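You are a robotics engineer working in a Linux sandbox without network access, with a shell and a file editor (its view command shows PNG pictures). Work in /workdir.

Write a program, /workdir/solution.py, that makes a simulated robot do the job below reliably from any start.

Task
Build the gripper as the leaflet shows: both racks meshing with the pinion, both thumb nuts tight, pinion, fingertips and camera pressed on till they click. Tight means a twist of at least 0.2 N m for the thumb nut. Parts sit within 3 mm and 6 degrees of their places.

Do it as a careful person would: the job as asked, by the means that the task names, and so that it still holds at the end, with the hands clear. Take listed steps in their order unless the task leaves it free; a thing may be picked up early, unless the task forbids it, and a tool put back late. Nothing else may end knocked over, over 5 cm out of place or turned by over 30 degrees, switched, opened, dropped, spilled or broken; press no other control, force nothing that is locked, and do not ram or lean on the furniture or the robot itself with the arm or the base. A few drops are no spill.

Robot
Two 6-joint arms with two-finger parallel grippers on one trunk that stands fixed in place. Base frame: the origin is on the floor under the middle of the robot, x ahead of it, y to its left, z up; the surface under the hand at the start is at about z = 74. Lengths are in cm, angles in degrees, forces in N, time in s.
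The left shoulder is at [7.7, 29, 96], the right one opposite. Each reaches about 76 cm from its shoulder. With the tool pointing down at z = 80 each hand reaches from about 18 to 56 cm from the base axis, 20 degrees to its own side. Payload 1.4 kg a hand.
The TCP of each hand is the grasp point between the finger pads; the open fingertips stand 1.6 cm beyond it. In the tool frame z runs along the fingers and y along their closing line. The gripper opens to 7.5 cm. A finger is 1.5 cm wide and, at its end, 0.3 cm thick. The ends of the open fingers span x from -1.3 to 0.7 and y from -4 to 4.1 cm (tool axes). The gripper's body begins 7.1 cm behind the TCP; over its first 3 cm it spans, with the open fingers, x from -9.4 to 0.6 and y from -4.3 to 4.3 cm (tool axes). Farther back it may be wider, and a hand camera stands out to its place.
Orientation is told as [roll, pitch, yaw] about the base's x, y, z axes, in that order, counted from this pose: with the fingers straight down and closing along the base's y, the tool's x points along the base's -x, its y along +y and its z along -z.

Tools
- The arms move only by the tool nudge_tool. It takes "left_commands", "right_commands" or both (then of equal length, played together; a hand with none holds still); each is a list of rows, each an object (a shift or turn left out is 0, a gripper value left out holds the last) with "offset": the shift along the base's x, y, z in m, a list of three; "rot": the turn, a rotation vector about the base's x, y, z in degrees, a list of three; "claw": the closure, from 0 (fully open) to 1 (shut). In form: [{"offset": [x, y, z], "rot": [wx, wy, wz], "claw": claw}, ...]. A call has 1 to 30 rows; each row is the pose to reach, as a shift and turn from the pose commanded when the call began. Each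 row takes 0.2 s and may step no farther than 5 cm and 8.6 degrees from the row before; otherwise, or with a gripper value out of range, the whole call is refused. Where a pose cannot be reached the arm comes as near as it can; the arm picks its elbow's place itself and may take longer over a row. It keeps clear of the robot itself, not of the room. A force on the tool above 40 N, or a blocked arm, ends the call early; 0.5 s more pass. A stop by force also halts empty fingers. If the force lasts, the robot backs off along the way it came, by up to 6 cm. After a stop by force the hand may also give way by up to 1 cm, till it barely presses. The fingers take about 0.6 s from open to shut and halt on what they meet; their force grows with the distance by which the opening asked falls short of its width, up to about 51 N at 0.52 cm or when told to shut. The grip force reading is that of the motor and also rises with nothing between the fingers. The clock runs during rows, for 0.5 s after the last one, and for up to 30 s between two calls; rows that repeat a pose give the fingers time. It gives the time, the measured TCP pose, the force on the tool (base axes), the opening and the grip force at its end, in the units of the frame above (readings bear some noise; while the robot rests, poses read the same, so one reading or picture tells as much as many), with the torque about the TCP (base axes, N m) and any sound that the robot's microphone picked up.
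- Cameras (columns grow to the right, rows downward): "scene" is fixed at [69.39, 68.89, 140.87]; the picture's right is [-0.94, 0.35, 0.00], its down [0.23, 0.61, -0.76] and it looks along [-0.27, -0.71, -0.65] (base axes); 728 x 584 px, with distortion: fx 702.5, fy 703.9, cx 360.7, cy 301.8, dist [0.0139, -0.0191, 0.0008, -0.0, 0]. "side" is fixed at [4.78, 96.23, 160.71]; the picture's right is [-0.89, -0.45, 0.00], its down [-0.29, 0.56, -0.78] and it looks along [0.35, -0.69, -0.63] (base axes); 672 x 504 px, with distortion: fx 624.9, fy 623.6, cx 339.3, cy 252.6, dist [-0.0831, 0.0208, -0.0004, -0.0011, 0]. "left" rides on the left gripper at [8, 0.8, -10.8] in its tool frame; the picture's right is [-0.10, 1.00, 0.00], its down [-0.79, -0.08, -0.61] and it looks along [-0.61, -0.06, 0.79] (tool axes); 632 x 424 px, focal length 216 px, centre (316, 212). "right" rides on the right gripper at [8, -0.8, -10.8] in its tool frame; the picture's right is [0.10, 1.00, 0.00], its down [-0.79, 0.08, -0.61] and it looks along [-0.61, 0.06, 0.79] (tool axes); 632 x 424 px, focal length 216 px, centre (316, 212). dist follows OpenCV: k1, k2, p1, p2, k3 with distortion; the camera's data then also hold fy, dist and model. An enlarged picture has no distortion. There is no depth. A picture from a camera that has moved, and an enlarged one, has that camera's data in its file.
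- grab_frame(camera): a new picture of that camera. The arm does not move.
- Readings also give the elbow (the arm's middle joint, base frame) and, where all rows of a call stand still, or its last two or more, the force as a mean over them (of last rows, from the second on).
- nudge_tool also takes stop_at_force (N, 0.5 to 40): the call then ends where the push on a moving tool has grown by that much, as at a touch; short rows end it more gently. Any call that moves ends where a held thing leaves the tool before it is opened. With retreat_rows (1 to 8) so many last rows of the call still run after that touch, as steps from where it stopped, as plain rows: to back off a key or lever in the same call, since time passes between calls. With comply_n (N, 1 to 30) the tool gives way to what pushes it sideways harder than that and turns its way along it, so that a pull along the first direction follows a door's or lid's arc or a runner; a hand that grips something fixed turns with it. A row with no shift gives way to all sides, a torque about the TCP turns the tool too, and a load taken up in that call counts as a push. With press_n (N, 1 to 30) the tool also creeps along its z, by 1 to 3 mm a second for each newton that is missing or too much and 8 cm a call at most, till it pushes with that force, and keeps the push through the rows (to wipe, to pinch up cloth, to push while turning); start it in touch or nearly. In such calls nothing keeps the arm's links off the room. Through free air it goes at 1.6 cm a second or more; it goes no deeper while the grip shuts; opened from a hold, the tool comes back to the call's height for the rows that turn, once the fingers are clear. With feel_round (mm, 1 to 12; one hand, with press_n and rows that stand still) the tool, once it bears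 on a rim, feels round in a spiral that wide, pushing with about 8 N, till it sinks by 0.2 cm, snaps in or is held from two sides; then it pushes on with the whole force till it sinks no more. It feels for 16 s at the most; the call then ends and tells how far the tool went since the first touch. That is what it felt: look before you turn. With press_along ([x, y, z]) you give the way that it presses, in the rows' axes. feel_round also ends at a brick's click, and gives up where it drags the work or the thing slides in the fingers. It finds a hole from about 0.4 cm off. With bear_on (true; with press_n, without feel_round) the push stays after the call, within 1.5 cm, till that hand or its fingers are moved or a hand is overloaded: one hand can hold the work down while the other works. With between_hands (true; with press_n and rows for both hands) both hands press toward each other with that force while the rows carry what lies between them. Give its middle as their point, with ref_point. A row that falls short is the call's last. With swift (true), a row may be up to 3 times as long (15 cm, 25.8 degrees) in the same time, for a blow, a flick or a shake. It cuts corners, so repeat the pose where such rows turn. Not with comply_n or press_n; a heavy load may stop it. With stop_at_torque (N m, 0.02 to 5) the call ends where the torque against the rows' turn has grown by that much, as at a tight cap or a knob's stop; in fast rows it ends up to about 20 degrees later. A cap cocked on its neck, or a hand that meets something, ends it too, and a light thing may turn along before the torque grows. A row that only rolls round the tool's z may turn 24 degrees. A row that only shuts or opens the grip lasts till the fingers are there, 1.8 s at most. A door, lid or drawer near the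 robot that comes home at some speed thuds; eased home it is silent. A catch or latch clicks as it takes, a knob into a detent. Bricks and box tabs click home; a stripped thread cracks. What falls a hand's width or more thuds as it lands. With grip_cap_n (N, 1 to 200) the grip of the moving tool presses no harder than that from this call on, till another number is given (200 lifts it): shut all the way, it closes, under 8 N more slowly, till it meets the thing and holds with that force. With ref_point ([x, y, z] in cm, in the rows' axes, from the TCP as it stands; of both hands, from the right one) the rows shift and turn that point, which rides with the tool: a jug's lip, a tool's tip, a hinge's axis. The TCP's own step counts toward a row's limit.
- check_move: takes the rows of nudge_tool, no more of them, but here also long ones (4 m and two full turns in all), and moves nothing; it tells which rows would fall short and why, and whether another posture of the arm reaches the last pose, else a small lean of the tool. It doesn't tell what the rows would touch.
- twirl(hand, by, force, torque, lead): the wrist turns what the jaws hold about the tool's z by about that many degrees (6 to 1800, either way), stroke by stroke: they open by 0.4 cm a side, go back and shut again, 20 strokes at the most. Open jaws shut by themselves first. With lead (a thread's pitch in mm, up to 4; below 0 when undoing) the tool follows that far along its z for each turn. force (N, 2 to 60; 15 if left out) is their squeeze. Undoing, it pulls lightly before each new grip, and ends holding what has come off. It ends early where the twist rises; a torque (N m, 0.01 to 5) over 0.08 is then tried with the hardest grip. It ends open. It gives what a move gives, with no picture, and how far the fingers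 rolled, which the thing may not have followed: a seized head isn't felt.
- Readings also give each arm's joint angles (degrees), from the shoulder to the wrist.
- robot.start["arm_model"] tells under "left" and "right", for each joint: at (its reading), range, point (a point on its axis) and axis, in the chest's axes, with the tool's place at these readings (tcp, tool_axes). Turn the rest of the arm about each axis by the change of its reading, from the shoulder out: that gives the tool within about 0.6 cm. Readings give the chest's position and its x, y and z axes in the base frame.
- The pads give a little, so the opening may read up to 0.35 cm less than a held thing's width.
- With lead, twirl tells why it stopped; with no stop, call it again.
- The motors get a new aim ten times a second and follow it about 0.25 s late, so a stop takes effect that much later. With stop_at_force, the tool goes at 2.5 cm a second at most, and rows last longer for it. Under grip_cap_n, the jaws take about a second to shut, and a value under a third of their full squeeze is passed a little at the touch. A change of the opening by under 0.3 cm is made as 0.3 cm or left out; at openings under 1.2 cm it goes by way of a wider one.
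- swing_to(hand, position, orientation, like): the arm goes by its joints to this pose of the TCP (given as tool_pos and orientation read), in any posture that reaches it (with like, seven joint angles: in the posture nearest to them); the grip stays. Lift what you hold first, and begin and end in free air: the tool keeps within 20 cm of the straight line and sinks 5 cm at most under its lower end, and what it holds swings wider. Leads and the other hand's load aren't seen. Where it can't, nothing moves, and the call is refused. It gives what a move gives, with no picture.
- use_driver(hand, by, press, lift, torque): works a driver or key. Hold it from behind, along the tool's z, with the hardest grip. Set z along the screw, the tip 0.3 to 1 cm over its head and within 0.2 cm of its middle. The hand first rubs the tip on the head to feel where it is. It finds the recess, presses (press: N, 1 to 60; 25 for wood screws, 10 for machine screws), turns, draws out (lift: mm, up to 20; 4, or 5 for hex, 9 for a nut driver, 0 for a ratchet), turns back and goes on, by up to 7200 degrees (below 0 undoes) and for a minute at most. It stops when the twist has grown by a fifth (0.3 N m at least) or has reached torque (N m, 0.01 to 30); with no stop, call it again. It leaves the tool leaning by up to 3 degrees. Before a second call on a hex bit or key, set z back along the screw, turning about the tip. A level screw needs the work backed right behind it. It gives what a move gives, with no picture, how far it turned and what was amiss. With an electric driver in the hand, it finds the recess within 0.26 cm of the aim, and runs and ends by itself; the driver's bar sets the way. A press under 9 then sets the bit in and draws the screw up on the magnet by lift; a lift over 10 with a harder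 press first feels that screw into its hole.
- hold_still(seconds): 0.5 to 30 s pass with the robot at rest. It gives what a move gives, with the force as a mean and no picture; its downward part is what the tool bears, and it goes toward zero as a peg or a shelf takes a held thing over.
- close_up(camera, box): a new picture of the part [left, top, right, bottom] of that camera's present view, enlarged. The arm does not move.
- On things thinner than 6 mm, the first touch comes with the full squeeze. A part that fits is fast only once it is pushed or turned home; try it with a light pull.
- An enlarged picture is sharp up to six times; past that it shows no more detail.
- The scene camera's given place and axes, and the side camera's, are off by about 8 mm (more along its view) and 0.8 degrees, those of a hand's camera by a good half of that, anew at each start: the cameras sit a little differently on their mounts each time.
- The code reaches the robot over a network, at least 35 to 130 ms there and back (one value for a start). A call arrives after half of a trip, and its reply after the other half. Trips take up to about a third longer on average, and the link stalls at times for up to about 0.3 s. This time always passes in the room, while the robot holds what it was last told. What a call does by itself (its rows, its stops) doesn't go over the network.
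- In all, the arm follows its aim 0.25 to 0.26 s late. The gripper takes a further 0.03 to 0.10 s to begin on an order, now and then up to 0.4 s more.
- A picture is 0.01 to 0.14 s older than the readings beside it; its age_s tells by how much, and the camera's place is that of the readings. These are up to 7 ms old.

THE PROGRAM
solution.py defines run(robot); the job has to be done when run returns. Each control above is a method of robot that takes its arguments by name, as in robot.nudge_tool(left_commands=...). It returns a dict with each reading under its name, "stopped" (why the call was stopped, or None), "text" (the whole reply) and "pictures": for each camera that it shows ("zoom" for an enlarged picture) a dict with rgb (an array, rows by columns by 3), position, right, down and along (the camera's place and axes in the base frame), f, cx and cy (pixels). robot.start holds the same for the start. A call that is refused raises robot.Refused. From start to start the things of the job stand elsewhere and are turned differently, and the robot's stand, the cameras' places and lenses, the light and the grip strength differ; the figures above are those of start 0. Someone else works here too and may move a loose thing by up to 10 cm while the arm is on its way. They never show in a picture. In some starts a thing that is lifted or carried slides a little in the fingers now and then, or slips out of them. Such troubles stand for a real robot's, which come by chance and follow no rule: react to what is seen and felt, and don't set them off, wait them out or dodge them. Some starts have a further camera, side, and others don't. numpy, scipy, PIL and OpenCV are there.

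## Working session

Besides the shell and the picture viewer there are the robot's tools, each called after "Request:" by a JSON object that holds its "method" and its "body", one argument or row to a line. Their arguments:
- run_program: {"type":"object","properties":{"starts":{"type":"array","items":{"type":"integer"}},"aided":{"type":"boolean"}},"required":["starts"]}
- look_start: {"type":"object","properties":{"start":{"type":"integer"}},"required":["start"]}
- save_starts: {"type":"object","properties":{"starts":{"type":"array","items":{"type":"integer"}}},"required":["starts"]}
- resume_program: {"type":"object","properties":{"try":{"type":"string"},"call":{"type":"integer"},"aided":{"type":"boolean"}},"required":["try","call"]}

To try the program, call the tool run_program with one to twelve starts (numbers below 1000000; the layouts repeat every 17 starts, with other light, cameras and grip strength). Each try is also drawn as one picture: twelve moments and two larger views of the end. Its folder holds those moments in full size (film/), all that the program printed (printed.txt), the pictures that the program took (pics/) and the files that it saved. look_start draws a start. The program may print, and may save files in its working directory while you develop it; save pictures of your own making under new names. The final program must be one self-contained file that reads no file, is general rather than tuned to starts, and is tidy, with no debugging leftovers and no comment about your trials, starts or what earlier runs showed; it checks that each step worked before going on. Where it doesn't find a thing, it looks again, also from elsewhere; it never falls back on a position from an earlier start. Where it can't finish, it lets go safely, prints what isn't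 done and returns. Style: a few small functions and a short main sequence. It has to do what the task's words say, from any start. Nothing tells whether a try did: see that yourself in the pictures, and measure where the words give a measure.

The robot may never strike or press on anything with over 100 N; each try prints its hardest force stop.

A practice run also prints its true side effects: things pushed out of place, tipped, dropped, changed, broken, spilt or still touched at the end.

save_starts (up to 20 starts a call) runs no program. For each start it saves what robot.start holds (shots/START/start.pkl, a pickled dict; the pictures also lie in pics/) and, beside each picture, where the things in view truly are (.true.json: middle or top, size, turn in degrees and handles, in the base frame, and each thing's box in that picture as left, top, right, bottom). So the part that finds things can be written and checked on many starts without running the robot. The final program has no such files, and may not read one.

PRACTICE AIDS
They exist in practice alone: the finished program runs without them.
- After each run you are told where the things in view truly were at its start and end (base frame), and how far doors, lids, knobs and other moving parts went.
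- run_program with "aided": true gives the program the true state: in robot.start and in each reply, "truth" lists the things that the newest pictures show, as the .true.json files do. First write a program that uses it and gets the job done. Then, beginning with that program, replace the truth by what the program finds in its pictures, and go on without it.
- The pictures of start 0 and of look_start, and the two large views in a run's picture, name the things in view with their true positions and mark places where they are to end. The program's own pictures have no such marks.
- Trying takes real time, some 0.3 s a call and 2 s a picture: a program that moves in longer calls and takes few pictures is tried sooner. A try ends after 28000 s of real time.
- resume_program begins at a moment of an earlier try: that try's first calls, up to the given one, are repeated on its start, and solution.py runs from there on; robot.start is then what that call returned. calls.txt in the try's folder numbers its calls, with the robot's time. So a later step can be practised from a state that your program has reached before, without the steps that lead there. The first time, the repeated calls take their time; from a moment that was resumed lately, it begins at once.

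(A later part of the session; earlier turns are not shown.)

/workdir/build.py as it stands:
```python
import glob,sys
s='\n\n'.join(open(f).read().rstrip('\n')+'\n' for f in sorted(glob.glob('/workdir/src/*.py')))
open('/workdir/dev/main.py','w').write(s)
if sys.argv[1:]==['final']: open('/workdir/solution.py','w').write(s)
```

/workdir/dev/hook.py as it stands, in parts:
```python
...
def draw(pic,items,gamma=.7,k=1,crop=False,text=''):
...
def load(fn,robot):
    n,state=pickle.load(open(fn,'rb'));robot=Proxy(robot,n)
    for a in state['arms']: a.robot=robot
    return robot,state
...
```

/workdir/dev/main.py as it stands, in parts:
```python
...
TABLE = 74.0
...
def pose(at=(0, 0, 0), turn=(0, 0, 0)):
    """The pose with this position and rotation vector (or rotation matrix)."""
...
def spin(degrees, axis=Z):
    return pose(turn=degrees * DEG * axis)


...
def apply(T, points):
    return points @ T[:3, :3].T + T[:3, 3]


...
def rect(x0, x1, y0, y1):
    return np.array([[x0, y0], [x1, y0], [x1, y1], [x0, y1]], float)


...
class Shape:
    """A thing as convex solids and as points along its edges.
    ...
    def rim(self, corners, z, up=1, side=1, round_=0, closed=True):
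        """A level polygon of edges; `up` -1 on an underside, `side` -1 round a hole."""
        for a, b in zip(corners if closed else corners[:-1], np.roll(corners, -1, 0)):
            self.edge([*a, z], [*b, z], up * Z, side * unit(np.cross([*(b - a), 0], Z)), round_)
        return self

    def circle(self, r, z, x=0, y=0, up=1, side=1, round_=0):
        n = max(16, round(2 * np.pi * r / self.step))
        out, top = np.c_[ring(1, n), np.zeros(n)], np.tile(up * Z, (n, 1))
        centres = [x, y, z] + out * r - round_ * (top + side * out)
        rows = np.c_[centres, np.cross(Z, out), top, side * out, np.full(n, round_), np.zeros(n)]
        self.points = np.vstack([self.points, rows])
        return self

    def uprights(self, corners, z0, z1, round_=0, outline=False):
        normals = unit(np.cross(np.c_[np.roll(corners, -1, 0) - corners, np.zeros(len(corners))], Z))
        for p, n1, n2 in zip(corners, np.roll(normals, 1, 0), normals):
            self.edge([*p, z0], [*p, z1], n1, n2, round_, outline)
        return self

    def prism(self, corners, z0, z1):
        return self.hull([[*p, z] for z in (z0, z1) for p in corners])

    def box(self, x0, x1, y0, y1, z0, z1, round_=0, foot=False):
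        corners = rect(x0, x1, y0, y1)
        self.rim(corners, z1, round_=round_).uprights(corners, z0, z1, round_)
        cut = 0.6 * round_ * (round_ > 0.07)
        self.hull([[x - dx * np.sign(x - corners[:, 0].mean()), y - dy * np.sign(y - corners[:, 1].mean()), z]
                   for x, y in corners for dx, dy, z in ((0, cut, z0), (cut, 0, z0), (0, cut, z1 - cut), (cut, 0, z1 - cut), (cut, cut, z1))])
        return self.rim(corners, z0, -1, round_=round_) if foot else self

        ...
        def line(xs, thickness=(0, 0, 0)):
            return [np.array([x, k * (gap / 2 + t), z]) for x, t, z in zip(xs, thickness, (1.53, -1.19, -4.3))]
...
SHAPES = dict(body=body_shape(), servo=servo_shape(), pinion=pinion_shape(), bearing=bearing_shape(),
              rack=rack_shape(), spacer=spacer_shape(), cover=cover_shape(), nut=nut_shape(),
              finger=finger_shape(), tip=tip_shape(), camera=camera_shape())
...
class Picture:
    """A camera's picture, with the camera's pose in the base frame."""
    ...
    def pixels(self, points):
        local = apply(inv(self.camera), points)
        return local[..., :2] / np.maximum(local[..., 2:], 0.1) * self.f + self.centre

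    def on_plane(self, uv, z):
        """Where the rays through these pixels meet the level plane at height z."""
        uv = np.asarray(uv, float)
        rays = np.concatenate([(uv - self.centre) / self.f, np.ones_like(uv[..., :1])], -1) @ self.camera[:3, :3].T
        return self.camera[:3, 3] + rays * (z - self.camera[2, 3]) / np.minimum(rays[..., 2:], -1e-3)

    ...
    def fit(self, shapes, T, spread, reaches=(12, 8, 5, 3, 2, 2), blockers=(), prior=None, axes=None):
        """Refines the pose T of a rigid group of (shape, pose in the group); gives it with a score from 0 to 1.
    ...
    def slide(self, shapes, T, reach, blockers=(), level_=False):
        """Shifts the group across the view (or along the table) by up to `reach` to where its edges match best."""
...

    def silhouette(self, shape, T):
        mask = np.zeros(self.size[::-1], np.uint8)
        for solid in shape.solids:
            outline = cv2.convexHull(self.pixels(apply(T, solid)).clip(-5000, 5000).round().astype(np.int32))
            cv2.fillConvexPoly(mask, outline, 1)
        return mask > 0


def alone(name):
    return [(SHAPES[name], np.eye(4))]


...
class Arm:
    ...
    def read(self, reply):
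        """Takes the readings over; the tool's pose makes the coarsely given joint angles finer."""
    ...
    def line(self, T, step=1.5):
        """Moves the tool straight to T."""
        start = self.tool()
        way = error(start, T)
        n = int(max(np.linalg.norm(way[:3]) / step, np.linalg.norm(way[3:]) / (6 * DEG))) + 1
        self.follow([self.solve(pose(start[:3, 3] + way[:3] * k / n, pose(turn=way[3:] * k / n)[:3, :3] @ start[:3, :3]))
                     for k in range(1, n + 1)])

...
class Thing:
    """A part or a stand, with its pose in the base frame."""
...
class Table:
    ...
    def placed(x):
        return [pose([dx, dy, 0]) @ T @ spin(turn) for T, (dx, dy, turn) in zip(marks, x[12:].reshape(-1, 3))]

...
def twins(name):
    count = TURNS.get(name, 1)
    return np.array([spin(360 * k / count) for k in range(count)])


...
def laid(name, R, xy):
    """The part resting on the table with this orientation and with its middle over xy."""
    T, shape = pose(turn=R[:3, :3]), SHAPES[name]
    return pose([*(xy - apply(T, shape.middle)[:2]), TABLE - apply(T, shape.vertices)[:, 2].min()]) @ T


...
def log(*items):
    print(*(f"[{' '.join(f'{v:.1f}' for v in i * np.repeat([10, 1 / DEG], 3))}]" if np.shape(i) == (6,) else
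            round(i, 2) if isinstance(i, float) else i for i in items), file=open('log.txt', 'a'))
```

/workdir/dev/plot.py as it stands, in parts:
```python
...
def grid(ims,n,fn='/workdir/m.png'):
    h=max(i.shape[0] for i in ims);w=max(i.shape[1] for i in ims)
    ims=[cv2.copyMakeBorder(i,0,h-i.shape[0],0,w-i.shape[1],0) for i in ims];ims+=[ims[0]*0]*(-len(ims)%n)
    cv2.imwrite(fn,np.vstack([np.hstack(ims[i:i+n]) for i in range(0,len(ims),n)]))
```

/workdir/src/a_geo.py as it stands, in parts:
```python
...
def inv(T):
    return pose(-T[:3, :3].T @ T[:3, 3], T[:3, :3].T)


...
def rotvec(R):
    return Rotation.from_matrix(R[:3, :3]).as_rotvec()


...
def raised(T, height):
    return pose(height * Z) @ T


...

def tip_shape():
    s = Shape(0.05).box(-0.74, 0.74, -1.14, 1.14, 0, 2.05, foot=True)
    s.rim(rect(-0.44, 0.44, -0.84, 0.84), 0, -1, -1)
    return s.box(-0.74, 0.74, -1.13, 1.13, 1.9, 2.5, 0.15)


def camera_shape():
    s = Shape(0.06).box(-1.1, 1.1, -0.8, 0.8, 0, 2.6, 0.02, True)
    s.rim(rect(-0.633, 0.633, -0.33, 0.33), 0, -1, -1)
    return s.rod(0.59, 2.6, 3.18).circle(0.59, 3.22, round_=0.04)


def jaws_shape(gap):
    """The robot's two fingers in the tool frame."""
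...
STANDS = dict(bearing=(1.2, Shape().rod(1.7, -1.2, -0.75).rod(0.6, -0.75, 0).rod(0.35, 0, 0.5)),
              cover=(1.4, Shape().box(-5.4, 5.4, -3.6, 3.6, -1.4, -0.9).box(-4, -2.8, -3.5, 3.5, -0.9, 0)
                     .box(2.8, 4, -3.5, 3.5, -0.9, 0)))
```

```bash
cd /workdir/dev && cat > p1.py <<'E'
from hook import *
from plot import grid
import sys
S=pickle.load(open('/workdir/data/s%s.pkl'%sys.argv[1],'rb'))
ims=[cv2.resize(w['pic']['rgb'][...,::-1],None,fx=.75,fy=.75,interpolation=cv2.INTER_AREA) for w in S['wide']]
grid(ims,3)
E
python3 p1.py 10
```

```text
(no output)
```

View /workdir/m.png

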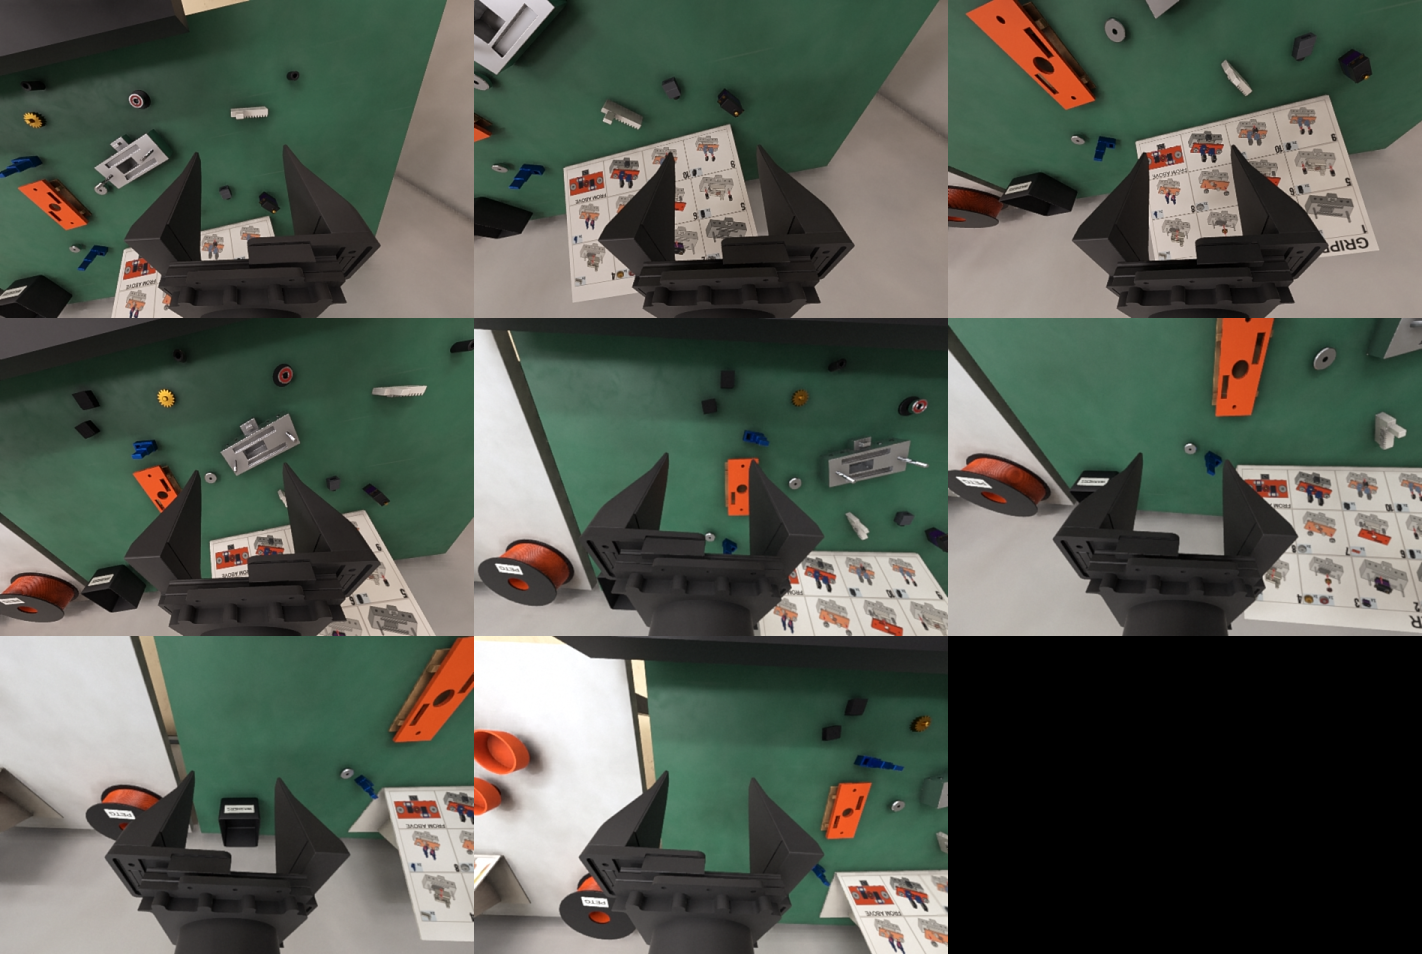

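```bash
cd /workdir/dev && cat > p2.py <<'E'
from hook import *
from main import *
from plot import grid
import sys
def greenness(p):
    c=np.log(cv2.GaussianBlur(p.smooth,(0,0),0.6)+6)
    return c[...,1]-c[...,0], c[...,1]-c[...,2]
ims=[]
for s in (0,1,2,3,4,5,6,9,10,11,12,13,14,15):
    S=pickle.load(open(f'/workdir/data/s{s}.pkl','rb'))
    H=np.zeros((100,100))
    for w in S['wide']:
        p=Picture(w['pic']);a,b=greenness(p)
        H+=np.histogram2d(b.ravel(),a.ravel(),100,[[-.5,1],[-.5,1]])[0]
    im=cv2.applyColorMap((np.log1p(H)/np.log1p(H.max())*255).astype(np.uint8)[::-1],cv2.COLORMAP_JET);im=cv2.resize(im,None,fx=2.4,fy=2.4)
    cv2.line(im,(80,0),(80,240),(255,255,255));cv2.line(im,(0,160),(240,160),(255,255,255));cv2.putText(im,str(s),(3,14),0,.5,(255,255,255));ims.append(im)
grid(ims,5)
E
python3 p2.py
```

```text
(no output)
```

View /workdir/m.png

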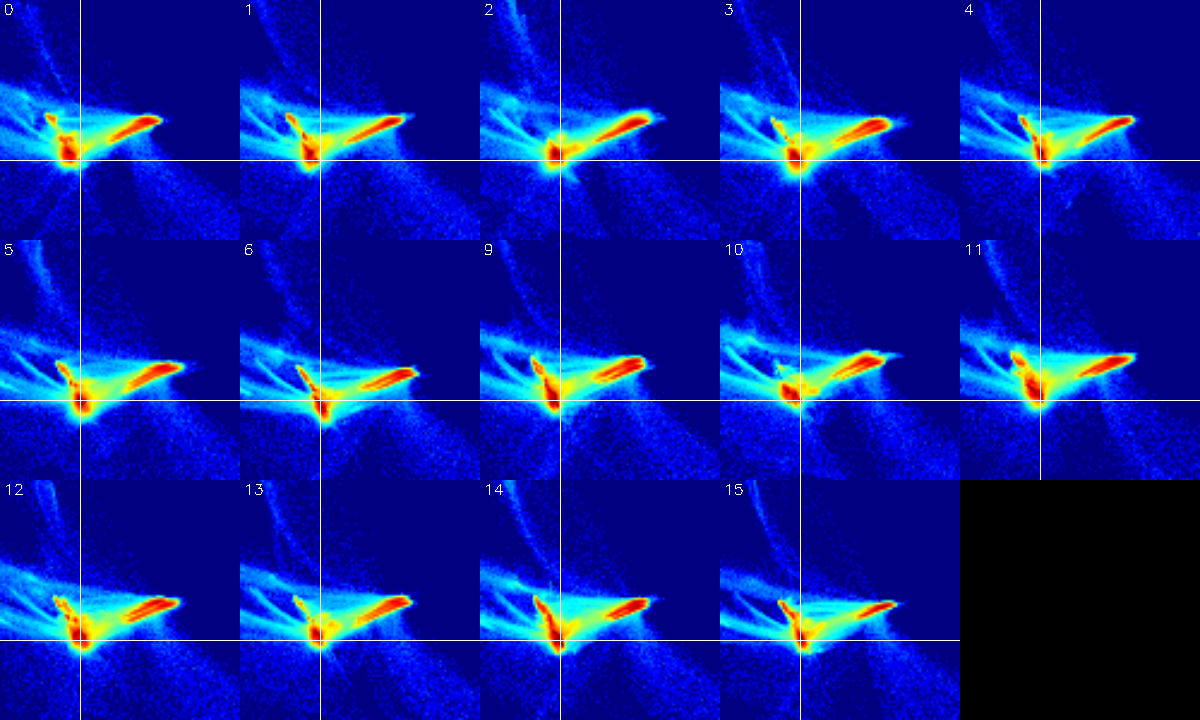

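```bash
cd /workdir/dev && cat > p3.py <<'E'
from hook import *
from main import *
from plot import grid
import sys
def mat(p):
    c=np.log(cv2.GaussianBlur(p.smooth,(0,0),0.6)+4)
    return (c[...,1]-c[...,0]>.21)&(c[...,1]-c[...,2]>.04)
G=np.stack([*np.meshgrid(np.arange(10,90,.4),np.arange(-60,75,.4),indexing='ij')],-1)
ims=[]
for s in map(int,sys.argv[1:]):
    S=pickle.load(open(f'/workdir/data/s{s}.pkl','rb'))
    out=[]
    for h in (0,0.7):
        P=np.dstack([G,np.full(G.shape[:2],TABLE+h)]);n=0;seen=0
        for w in S['wide']:
            p=Picture(w['pic']);m=mat(p).astype(np.float32)
            v=cv2.remap(m,p.pixels(P).astype(np.float32),None,cv2.INTER_LINEAR)
            n=n+(v>.9)
        out.append(n)
    im=np.dstack([(out[0]>0)*120,np.minimum(out[0],4)*50,(out[1]>0)*120]).astype(np.uint8)
    for nm,T in S['things']:
        c=apply(T,SHAPES[nm].middle);cv2.circle(im,(int((c[1]+60)/.4),int((c[0]-10)/.4)),0,(255,255,255),-1)
    im=cv2.resize(im[::-1,::-1],None,fx=1.4,fy=1.4,interpolation=cv2.INTER_NEAREST);cv2.putText(im,str(s),(3,14),0,.5,(255,255,255));ims.append(im)
grid(ims,3)
E
python3 p3.py 0 1 2 3 4 5 6 9 10 11 12 13
```

```text
(no output)
```

View /workdir/m.png

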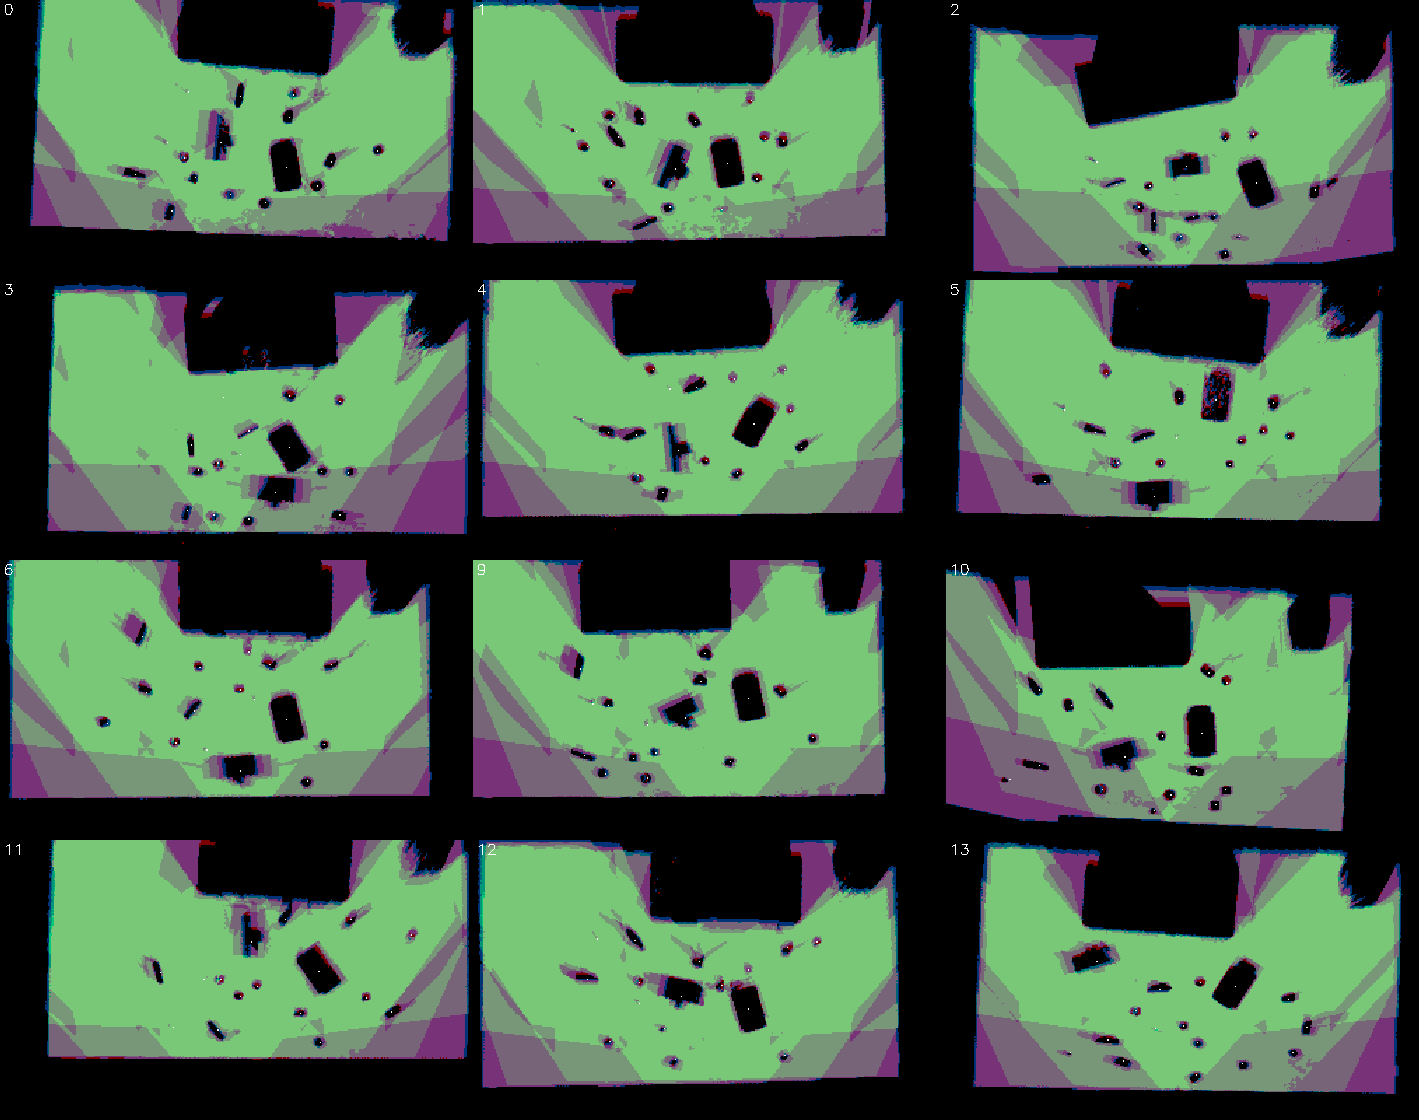

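```bash
cd /workdir/dev && cat > p4.py <<'E'
from hook import *
from main import *
from plot import grid
import sys
def mat(p):
    c=np.log(cv2.GaussianBlur(p.smooth,(0,0),0.6)+4)
    m=(c[...,1]-c[...,0]>.21)&(c[...,1]-c[...,2]>.04)
    return m
ims=[]
for s in map(int,sys.argv[1:]):
    S=pickle.load(open(f'/workdir/data/s{s}.pkl','rb'))
    for z in S['zoom']:
        p=Picture(z['pic']);m=mat(p);im=(255*(p.rgb[...,::-1]/255.)**.6).astype(np.uint8)
        cs=cv2.findContours(m.astype(np.uint8),cv2.RETR_LIST,cv2.CHAIN_APPROX_NONE)[0];cv2.drawContours(im,cs,-1,(0,255,255),1)
        im=cv2.resize(im[::-1,::-1][:,106:-106],(200,200),interpolation=cv2.INTER_AREA);cv2.putText(im,z['name'],(3,14),0,.5,(255,255,255));ims.append(im)
grid(ims,7)
E
python3 p4.py 3 6
```

```text
(no output)
```

View /workdir/m.png

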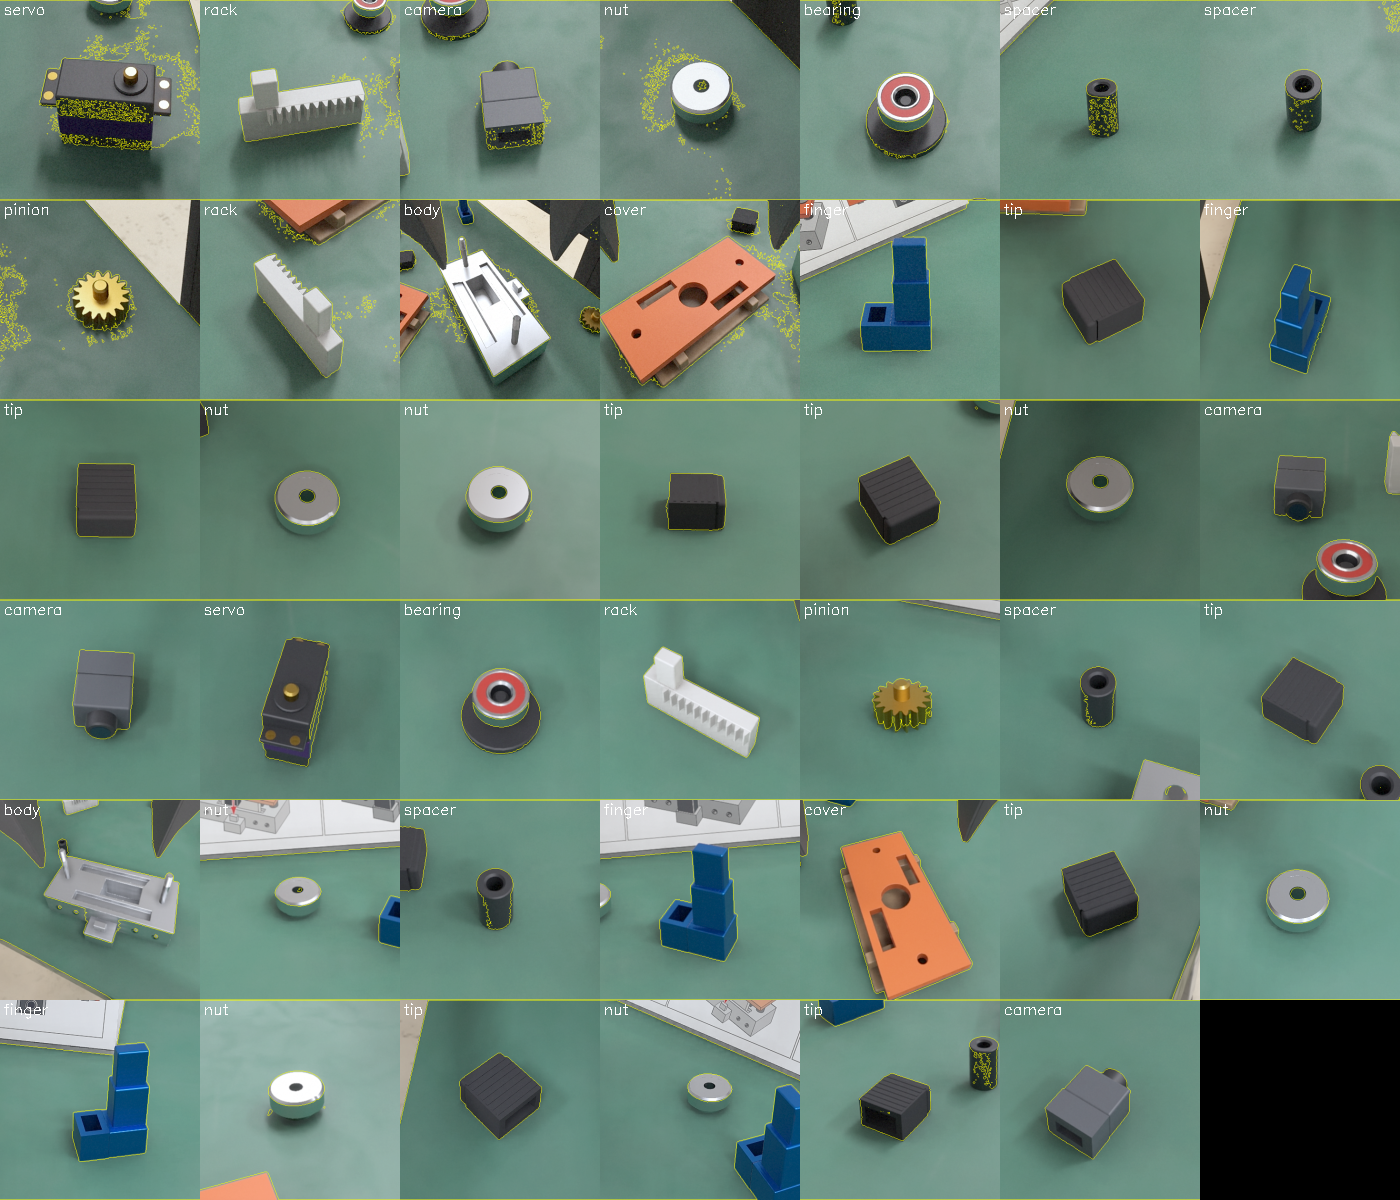

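```bash
cd /workdir/dev && cat > p5.py <<'E'
from hook import *
from main import *
from plot import grid
import sys
S=[pickle.load(open(f'/workdir/data/s{s}.pkl','rb')) for s in (1,2,9,12,14,15)]
ims=[]
for s in S:
    for z in s['zoom']:
        if z['name']=='tip':
            p=Picture(z['pic']);c=p.pixels(apply(z['T'],SHAPES['tip'].middle)).astype(int).clip([110,110],[520,313])
            im=p.rgb[c[1]-110:c[1]+110,c[0]-110:c[0]+110,::-1][::-1,::-1];ims.append((255*(im/255.)**.5).astype(np.uint8))
grid(ims,6)
E
python3 p5.py
```

```text
(no output)
```

View /workdir/m.png

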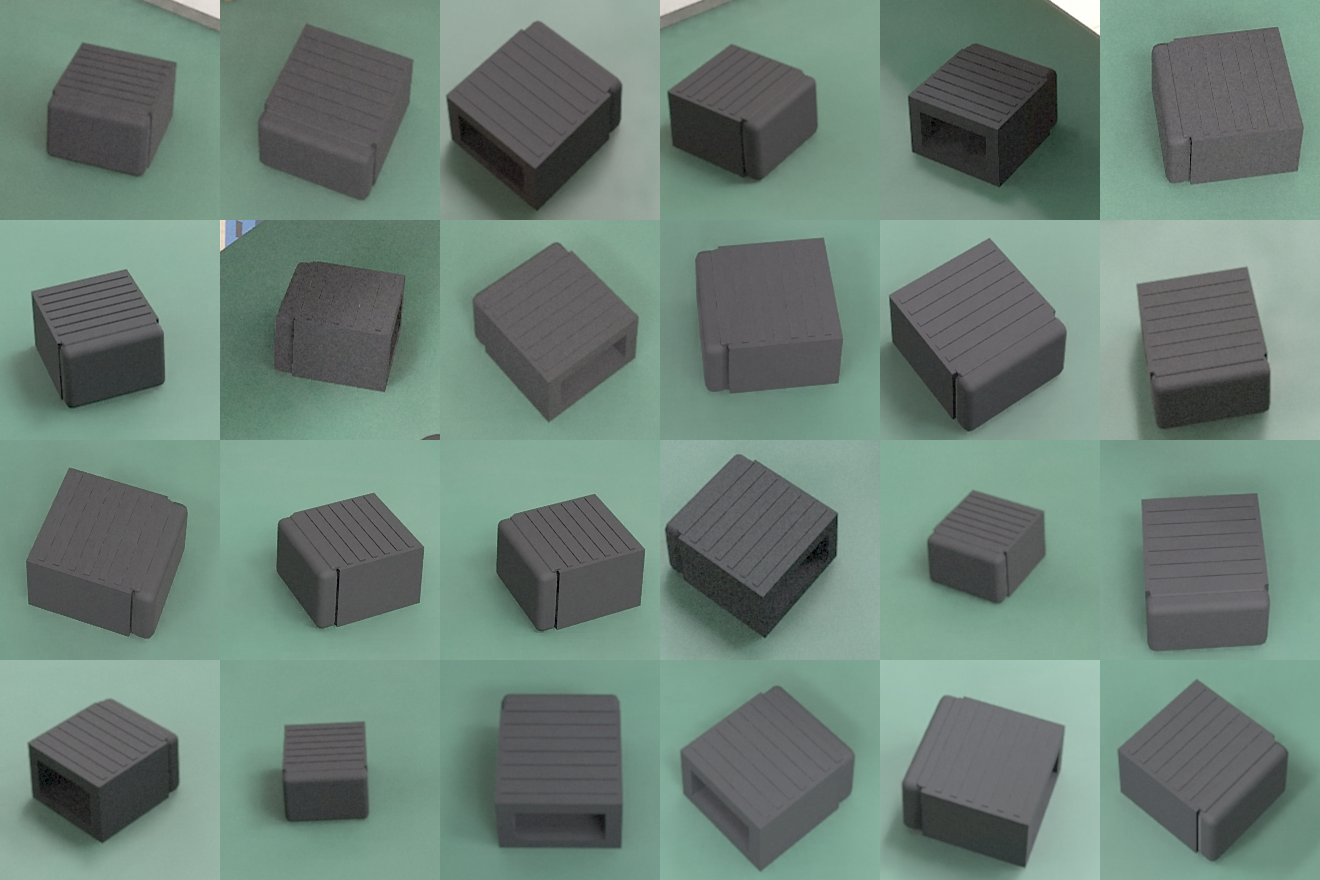

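```bash
cd /workdir/dev && cat > p6.py <<'E'
from hook import *
from main import *
from plot import grid
import sys
def tip(P):
    hx,hy,zs,H,r,cx,cy,ox,oy=P
    s=Shape(0.05);c=rect(-hx,hx,-hy,hy)
    s.rim(c,0,-1).uprights(c,0,zs).prism(c,0,zs).rim(c[:2],zs,closed=False).rim(c[2:],zs,closed=False)
    s.rim(rect(-ox,ox,-oy,oy),0,-1,-1)
    return s.box(-cx,cx,-cy,cy,zs-.15,H,r)
P0=np.array([.74,1.14,2.05,2.5,.2,.74,1.14,.44,.84])
obs=[]
for s in (0,1,2,3,4,5,6,9,10,11,12,13,14,15):
    S=pickle.load(open(f'/workdir/data/s{s}.pkl','rb'))
    for z in S['zoom']:
        if z['name']=='tip':
            p=Picture(z['pic']);sh=[(tip(P0),np.eye(4))];best=None
            for k in range(4):
                c=apply(z['T'],SHAPES['tip'].middle);T=pose(c)@spin(90*k)@pose(-c)@z['T']
                T=p.slide(sh,T,2.5,level_=True)[0]
                T,sc=p.fit(sh,T,[.4,.4,.3,.02,.02,.2],(12,8,5,3,2,2),axes=np.eye(4))
                if best is None or sc>best[0]: best=sc,T,k
            obs.append([p,best[1]]);print(s,best[2],round(best[0],2),end=' | ')
print()
P=P0.copy()
for it in range(4):
    # coordinate-wise: mean inlier offsets by finite differences
    sh=tip(P);A=np.zeros((9,9));B=np.zeros(9);tot=0
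    for o in obs:
        p,T=o;T,sc=p.fit([(sh,np.eye(4))],T,[.4,.4,.3,.02,.02,.2],(3,2,2),axes=np.eye(4));o[1]=T;tot+=sc
    print(it,P.round(3),tot/len(obs))
    for j in range(9):
        res=[]
        for d in (-.03,-.015,0,.015,.03):
            Q=P.copy();Q[j]+=d;sq=[(tip(Q),np.eye(4))]
            res.append(np.mean([p.fit(sq,T,[.4,.4,.1,.01,.01,.2],(2,2),axes=np.eye(4))[1] for p,T in obs[::2]]))
        P[j]+=(-.03,-.015,0,.015,.03)[int(np.argmax(res))]
print(P)
sh=tip(P)
grid([cv2.resize(draw(p,[(sh,T)],.5,2,True)[::-1,::-1],(300,300)) for p,T in obs[::5]],4)
E
time python3 p6.py
```

```text
0 0 0.71 | 0 0 0.74 | 0 2 0.67 | 0 0 0.67 | 1 0 0.59 | 1 0 0.6 | 1 0 0.64 | 1 0 0.71 | 2 0 0.61 | 2 0 0.7 | 2 0 0.72 | 2 0 0.64 | 3 0 0.64 | 3 0 0.68 | 3 0 0.73 | 3 0 0.65 | 4 0 0.7 | 4 0 0.65 | 4 0 0.57 | 4 0 0.66 | 5 0 0.62 | 5 0 0.68 | 5 0 0.7 | 5 0 0.68 | 6 0 0.62 | 6 0 0.64 | 6 0 0.64 | 6 0 0.67 | 9 0 0.6 | 9 0 0.64 | 9 0 0.73 | 9 0 0.66 | 10 0 0.69 | 10 0 0.65 | 10 0 0.58 | 10 0 0.64 | 11 0 0.65 | 11 0 0.65 | 11 0 0.61 | 11 0 0.59 | 12 0 0.69 | 12 0 0.68 | 12 0 0.67 | 12 0 0.65 | 13 0 0.57 | 13 0 0.53 | 13 2 0.64 | 13 0 0.67 | 14 0 0.7 | 14 0 0.68 | 14 0 0.68 | 14 0 0.7 | 15 2 0.66 | 15 0 0.59 | 15 0 0.61 | 15 0 0.67 | 
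0 [0.74 1.14 2.05 2.5  0.2  0.74 1.14 0.44 0.84] 0.65558922290802
1 [0.74 1.14 2.04 2.5  0.2  0.74 1.17 0.41 0.82] 0.6594263772879329
2 [0.74 1.14 2.06 2.52 0.21 0.74 1.17 0.41 0.82] 0.665790214070252
3 [0.74 1.14 2.06 2.52 0.21 0.74 1.17 0.44 0.82] 0.6671805541430201
[0.76 1.14 2.06 2.52 0.2  0.74 1.17 0.44 0.82]
real	0m27.809s
user	0m27.550s
sys	0m0.444s
```

View /workdir/m.png

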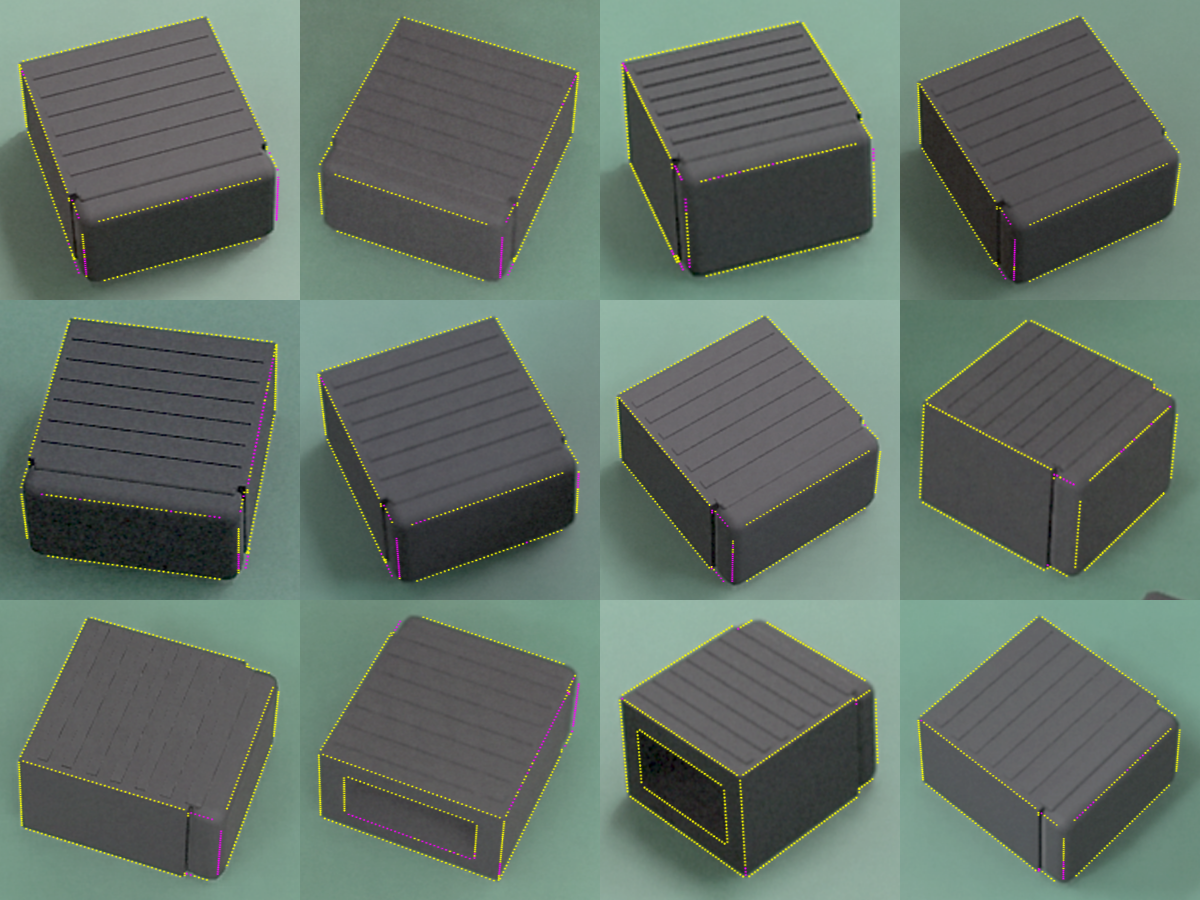

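```bash
cd /workdir && python3 - <<'E'
import re
p='src/a_geo.py';s=open(p).read()
a=s.index('def tip_shape');b=s.index('def camera_shape')
s=s[:a]+'''def tip_shape():
    sleeve = rect(-0.745, 0.745, -1.145, 1.145)
    s = Shape(0.05).rim(sleeve, 0, -1).uprights(sleeve, 0, 2.05).prism(sleeve, 0, 2.05)
    s.rim(sleeve[:2], 2.04, closed=False).rim(sleeve[2:], 2.04, closed=False).rim(rect(-0.43, 0.43, -0.83, 0.83), 0, -1, -1)
    return s.box(-0.745, 0.745, -1.145, 1.145, 2.11, 2.5, 0.17)


'''+s[b:]
open(p,'w').write(s)
p='src/b_vis.py';s=open(p).read()
a=s.index('    def silhouette');b=s.index('def alone')
s=s[:a]+'''    def silhouette(self, placed, scale=1):
        """Which pixels of the shrunken picture these (shape, pose, ...) cover."""
        mask = np.zeros(self.size[::-1] // scale, np.uint8)
        for shape, T, *_ in placed:
            for solid in shape.solids:
                corners = (self.pixels(apply(T, solid)) + 0.5) / scale - 0.5
                cv2.fillConvexPoly(mask, cv2.convexHull((corners.clip(-5000, 5000) * 8).astype(np.int32)), 1, shift=3)
        return mask

    def hues(self):
        """How much green there is against red and against blue."""
        logs = np.log(cv2.GaussianBlur(self.smooth, (0, 0), 0.5 + self.f / 1000) + 4)
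        return logs[..., 1] - logs[..., 0], logs[..., 1] - logs[..., 2]

    def mat(self):
        """Which pixels show the green mat."""
        against_red, against_blue = self.hues()
        green = (against_red > 0.13) & (against_blue > 0.04)
        if green.mean() < 0.02:
            return green
        bright = self.smooth[..., 1] > 0.27 * np.median(self.smooth[green, 1])
        return green & bright & (against_red > 0.42 * np.median(against_red[green]))

    def cut_out(self, placed, standing, reach):
        """The level shift of up to `reach` with which these shapes cover best what stands out from the mat."""
        mask = self.silhouette(placed, 4)
        band = cv2.dilate(mask, np.ones((7, 7), np.uint8)) - mask
        x, y, w, h = cv2.boundingRect(band)
        if mask.sum() < 10 or band.sum() < 10:
            return np.eye(4), 0.0
        middle = apply(placed[0][1], placed[0][0].middle)
        r = int(reach * self.f / apply(inv(self.camera), middle)[2] / 4) + 1
        pattern = (mask / mask.sum() - band / band.sum())[y:y + h, x:x + w].astype(np.float32)
        match = cv2.matchTemplate(np.pad(standing, r)[y:y + h + 2 * r, x:x + w + 2 * r], pattern, cv2.TM_CCORR)
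        _, best, _, at = cv2.minMaxLoc(match)
        return pose(self.on_plane(self.pixels(middle) + 4 * (np.array(at) - r), middle[2]) - middle), best / 2


'''+s[b:]
open(p,'w').write(s)
p='src/e_find.py';s=open(p).read()
s+='''

SIDES = [np.eye(4), spin(90, X), spin(90, Y), spin(-90, X), spin(-90, Y), spin(180, X)]
LAID_OUT = dict(tip=SIDES[2], camera=SIDES[1])


def guesses(name, fallen):
    """The unlike ways in which a part may stand on the table: orientation, and the stand under it if any."""
    found = []
    for side, yaw in product(SIDES if fallen else [LAID_OUT.get(name, SIDES[0])], range(0, 360, 15)):
        R = spin(yaw) @ side
        if not any(np.abs(R @ twins(name) - other).max((1, 2)).min() < 0.1 for other in found):
            found.append(R)
    return found


def recognise(picture, point, names, blockers, fallen=False):
    """Tries these parts on what the picture shows near the point; gives (score, thing) for the likely ones."""
    standing = cv2.resize(1 - 2 * picture.mat().astype(np.float32), picture.size // 4, interpolation=cv2.INTER_AREA)
    standing *= 1 - picture.silhouette([*picture.blockers, *blockers], 4)
    rough, found = [], []
    for name in names:
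        height, stand = STANDS.get(name, (0, None)) if not fallen else (0, None)
        for R in guesses(name, fallen):
            T = raised(laid(name, R, point[:2]), height)
            shift, match = picture.cut_out([(shape, T) for shape in (SHAPES[name], stand) if shape], standing, 3)
            rough.append((match, name, shift @ T, stand))
    rough.sort(key=lambda guess: -guess[0])
    for k, (match, name, T, stand) in enumerate(rough):
        if match > 0.5 * rough[0][0] and sum(guess[1] == name for guess in rough[:k]) < (14 if fallen or name == "tip" else 6):
            tilt = 0.1 if fallen else 0.02
            T, score = picture.fit(alone(name), T, [0.5, 0.5, 0.25, tilt, tilt, 0.2], (20, 14, 9, 5, 3, 2, 2), blockers, axes=np.eye(4))
            match = picture.cut_out([(shape, T) for shape in (SHAPES[name], stand) if shape], standing, 0)[1]
            found.append((score * match, Thing(name, T), score, match))
    return sorted(found, key=lambda guess: -guess[0])
'''
open(p,'w').write(s)
E
python3 build.py; cd dev; cat > p7.py <<'E'
from hook import *
from main import *
from plot import grid
import sys
bad=[];T0=time.time();n=0;st={}
for s in map(int,sys.argv[1:]):
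    S=pickle.load(open(f'/workdir/data/s{s}.pkl','rb'))
    for z in S['zoom']:
        p=Picture(z['pic']);p.blockers=[(jaws_shape(z['gap']),z['tool'],.04)]
        c=apply(z['T'],SHAPES[z['name']].middle)
        r=recognise(p,c+[.7,-.7,0],list(SHAPES),[]);n+=1
        def right(t): return t.name==z['name'] and np.linalg.norm(t.middle-c)<3 and min(np.linalg.norm(rotvec(inv(z['T']@w)@t.T)) for w in twins(t.name))<.4
        g=[x for x in r if right(x[1])];w=[x for x in r if not right(x[1])];o=[x for x in r if x[1].name!=z['name']]
        st.setdefault(z['name'],[]).append((g[0][0] if g else 0,w[0][0] if w else 0,o[0][0] if o else 0))
        if not g or (w and w[0][0]>g[0][0]*.97):
            print(s,z['name'],'right %.2f %.2f'%g[0][2:] if g else None,'wrong',w[0][1].name,'%.2f %.2f'%w[0][2:]);bad.append(cv2.resize(draw(p,[(w[0][1].shape,w[0][1].T)])[::-1,::-1],None,fx=.55,fy=.55,interpolation=cv2.INTER_AREA))
for k,v in st.items(): v=np.array(v);print(k,'right min/med %.2f %.2f'%(v[:,0].min(),np.median(v[:,0])),'wrong max %.2f other max %.2f'%(v[:,1].max(),v[:,2].max()),'ratio other %.2f'%(v[:,2]/(v[:,0]+1e-6)).max())
print((time.time()-T0)/n)
if bad: grid(bad[:16],4)
E
python3 p7.py 0 3 6 10
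```

```text
0 tip right 0.66 0.88 wrong tip 0.67 0.88
6 tip right 0.68 0.92 wrong tip 0.66 0.92
rack right min/med 0.44 0.69 wrong max 0.38 other max 0.31 ratio other 0.52
spacer right min/med 0.49 0.63 wrong max 0.22 other max 0.22 ratio other 0.35
servo right min/med 0.47 0.50 wrong max 0.53 other max 0.23 ratio other 0.50
bearing right min/med 0.46 0.60 wrong max 0.18 other max 0.18 ratio other 0.40
camera right min/med 0.31 0.52 wrong max 0.53 other max 0.41 ratio other 0.86
body right min/med 0.55 0.63 wrong max 0.47 other max 0.46 ratio other 0.75
nut right min/med 0.25 0.49 wrong max 0.27 other max 0.27 ratio other 0.89
pinion right min/med 0.61 0.74 wrong max 0.28 other max 0.28 ratio other 0.41
cover right min/med 0.77 0.79 wrong max 0.32 other max 0.32 ratio other 0.40
finger right min/med 0.56 0.66 wrong max 0.29 other max 0.29 ratio other 0.46
tip right min/med 0.54 0.60 wrong max 0.61 other max 0.50 ratio other 0.74
0.8951384504157377
```

```bash
cd /workdir/dev; export OMP_NUM_THREADS=1; python3 p7.py 1 2 4 5 9 > o1.txt & python3 p7.py 11 12 13 14 15 > o2.txt; wait; cat o1.txt o2.txt
```

```text
1 nut right 0.19 0.68 wrong finger 0.75 0.93
2 body right 0.84 0.62 wrong cover 0.64 0.81
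2 tip right 0.62 0.91 wrong tip 0.61 0.91
spacer right min/med 0.54 0.60 wrong max 0.48 other max 0.48 ratio other 0.71
pinion right min/med 0.60 0.68 wrong max 0.28 other max 0.28 ratio other 0.41
bearing right min/med 0.59 0.61 wrong max 0.17 other max 0.17 ratio other 0.29
camera right min/med 0.46 0.52 wrong max 0.47 other max 0.39 ratio other 0.81
rack right min/med 0.59 0.67 wrong max 0.39 other max 0.33 ratio other 0.55
servo right min/med 0.52 0.53 wrong max 0.58 other max 0.36 ratio other 0.63
nut right min/med 0.13 0.52 wrong max 0.70 other max 0.70 ratio other 5.32
body right min/med 0.19 0.52 wrong max 0.55 other max 0.55 ratio other 0.99
finger right min/med 0.56 0.64 wrong max 0.41 other max 0.35 ratio other 0.55
cover right min/med 0.75 0.79 wrong max 0.24 other max 0.24 ratio other 0.32
tip right min/med 0.48 0.58 wrong max 0.61 other max 0.45 ratio other 0.83
1.0107368196759905
11 tip right 0.60 0.90 wrong tip 0.59 0.90
12 nut right 0.21 0.66 wrong tip 0.29 0.49
13 body right 0.29 0.67 wrong cover 0.52 0.69
13 tip right 0.58 0.92 wrong tip 0.63 0.91
14 tip right 0.68 0.88 wrong tip 0.67 0.88
15 tip right 0.60 0.90 wrong tip 0.67 0.90
15 tip right 0.60 0.89 wrong tip 0.57 0.92
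15 tip right 0.61 0.91 wrong tip 0.60 0.91
rack right min/med 0.68 0.70 wrong max 0.38 other max 0.37 ratio other 0.52
spacer right min/med 0.49 0.59 wrong max 0.22 other max 0.22 ratio other 0.40
bearing right min/med 0.60 0.62 wrong max 0.17 other max 0.17 ratio other 0.27
pinion right min/med 0.55 0.63 wrong max 0.20 other max 0.20 ratio other 0.33
body right min/med 0.20 0.47 wrong max 0.45 other max 0.40 ratio other 1.85
tip right min/med 0.48 0.59 wrong max 0.60 other max 0.48 ratio other 0.90
camera right min/med 0.36 0.46 wrong max 0.44 other max 0.44 ratio other 0.88
cover right min/med 0.67 0.75 wrong max 0.27 other max 0.27 ratio other 0.36
nut right min/med 0.14 0.50 wrong max 0.17 other max 0.17 ratio other 1.02
finger right min/med 0.53 0.66 wrong max 0.42 other max 0.36 ratio other 0.53
servo right min/med 0.53 0.53 wrong max 0.51 other max 0.38 ratio other 0.64
0.9428099417218975
```

```bash
cd /workdir/dev; cat > p8.py <<'E'
from hook import *
from main import *
from plot import grid
import sys
ims=[]
for s in (0,1,2,3,4,5,6,9,10,11,12,13,14,15):
    S=pickle.load(open(f'/workdir/data/s{s}.pkl','rb'))
    for z in S['zoom']:
        if z['name'] not in sys.argv[1:]: continue
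        p=Picture(z['pic']);p.blockers=[(jaws_shape(z['gap']),z['tool'],.04)]
        c=apply(z['T'],SHAPES[z['name']].middle)
        r=recognise(p,c+[.7,-.7,0],[z['name']],[])
        if r[0][0]<.42:
            im=draw(p,[(r[0][1].shape,r[0][1].T)]);cs=cv2.findContours(p.mat().astype(np.uint8),cv2.RETR_LIST,cv2.CHAIN_APPROX_NONE)[0];cv2.drawContours(im,cs,-1,(255,255,0),1)
            im=cv2.resize(im[::-1,::-1][:,80:-80],None,fx=.62,fy=.62,interpolation=cv2.INTER_AREA);cv2.putText(im,'%d %.2f %.2f'%(s,*r[0][2:]),(3,14),0,.5,(0,0,255));ims.append(im)
grid(ims,5)
E
python3 p8.py body nut camera
```

```text
(no output)
```

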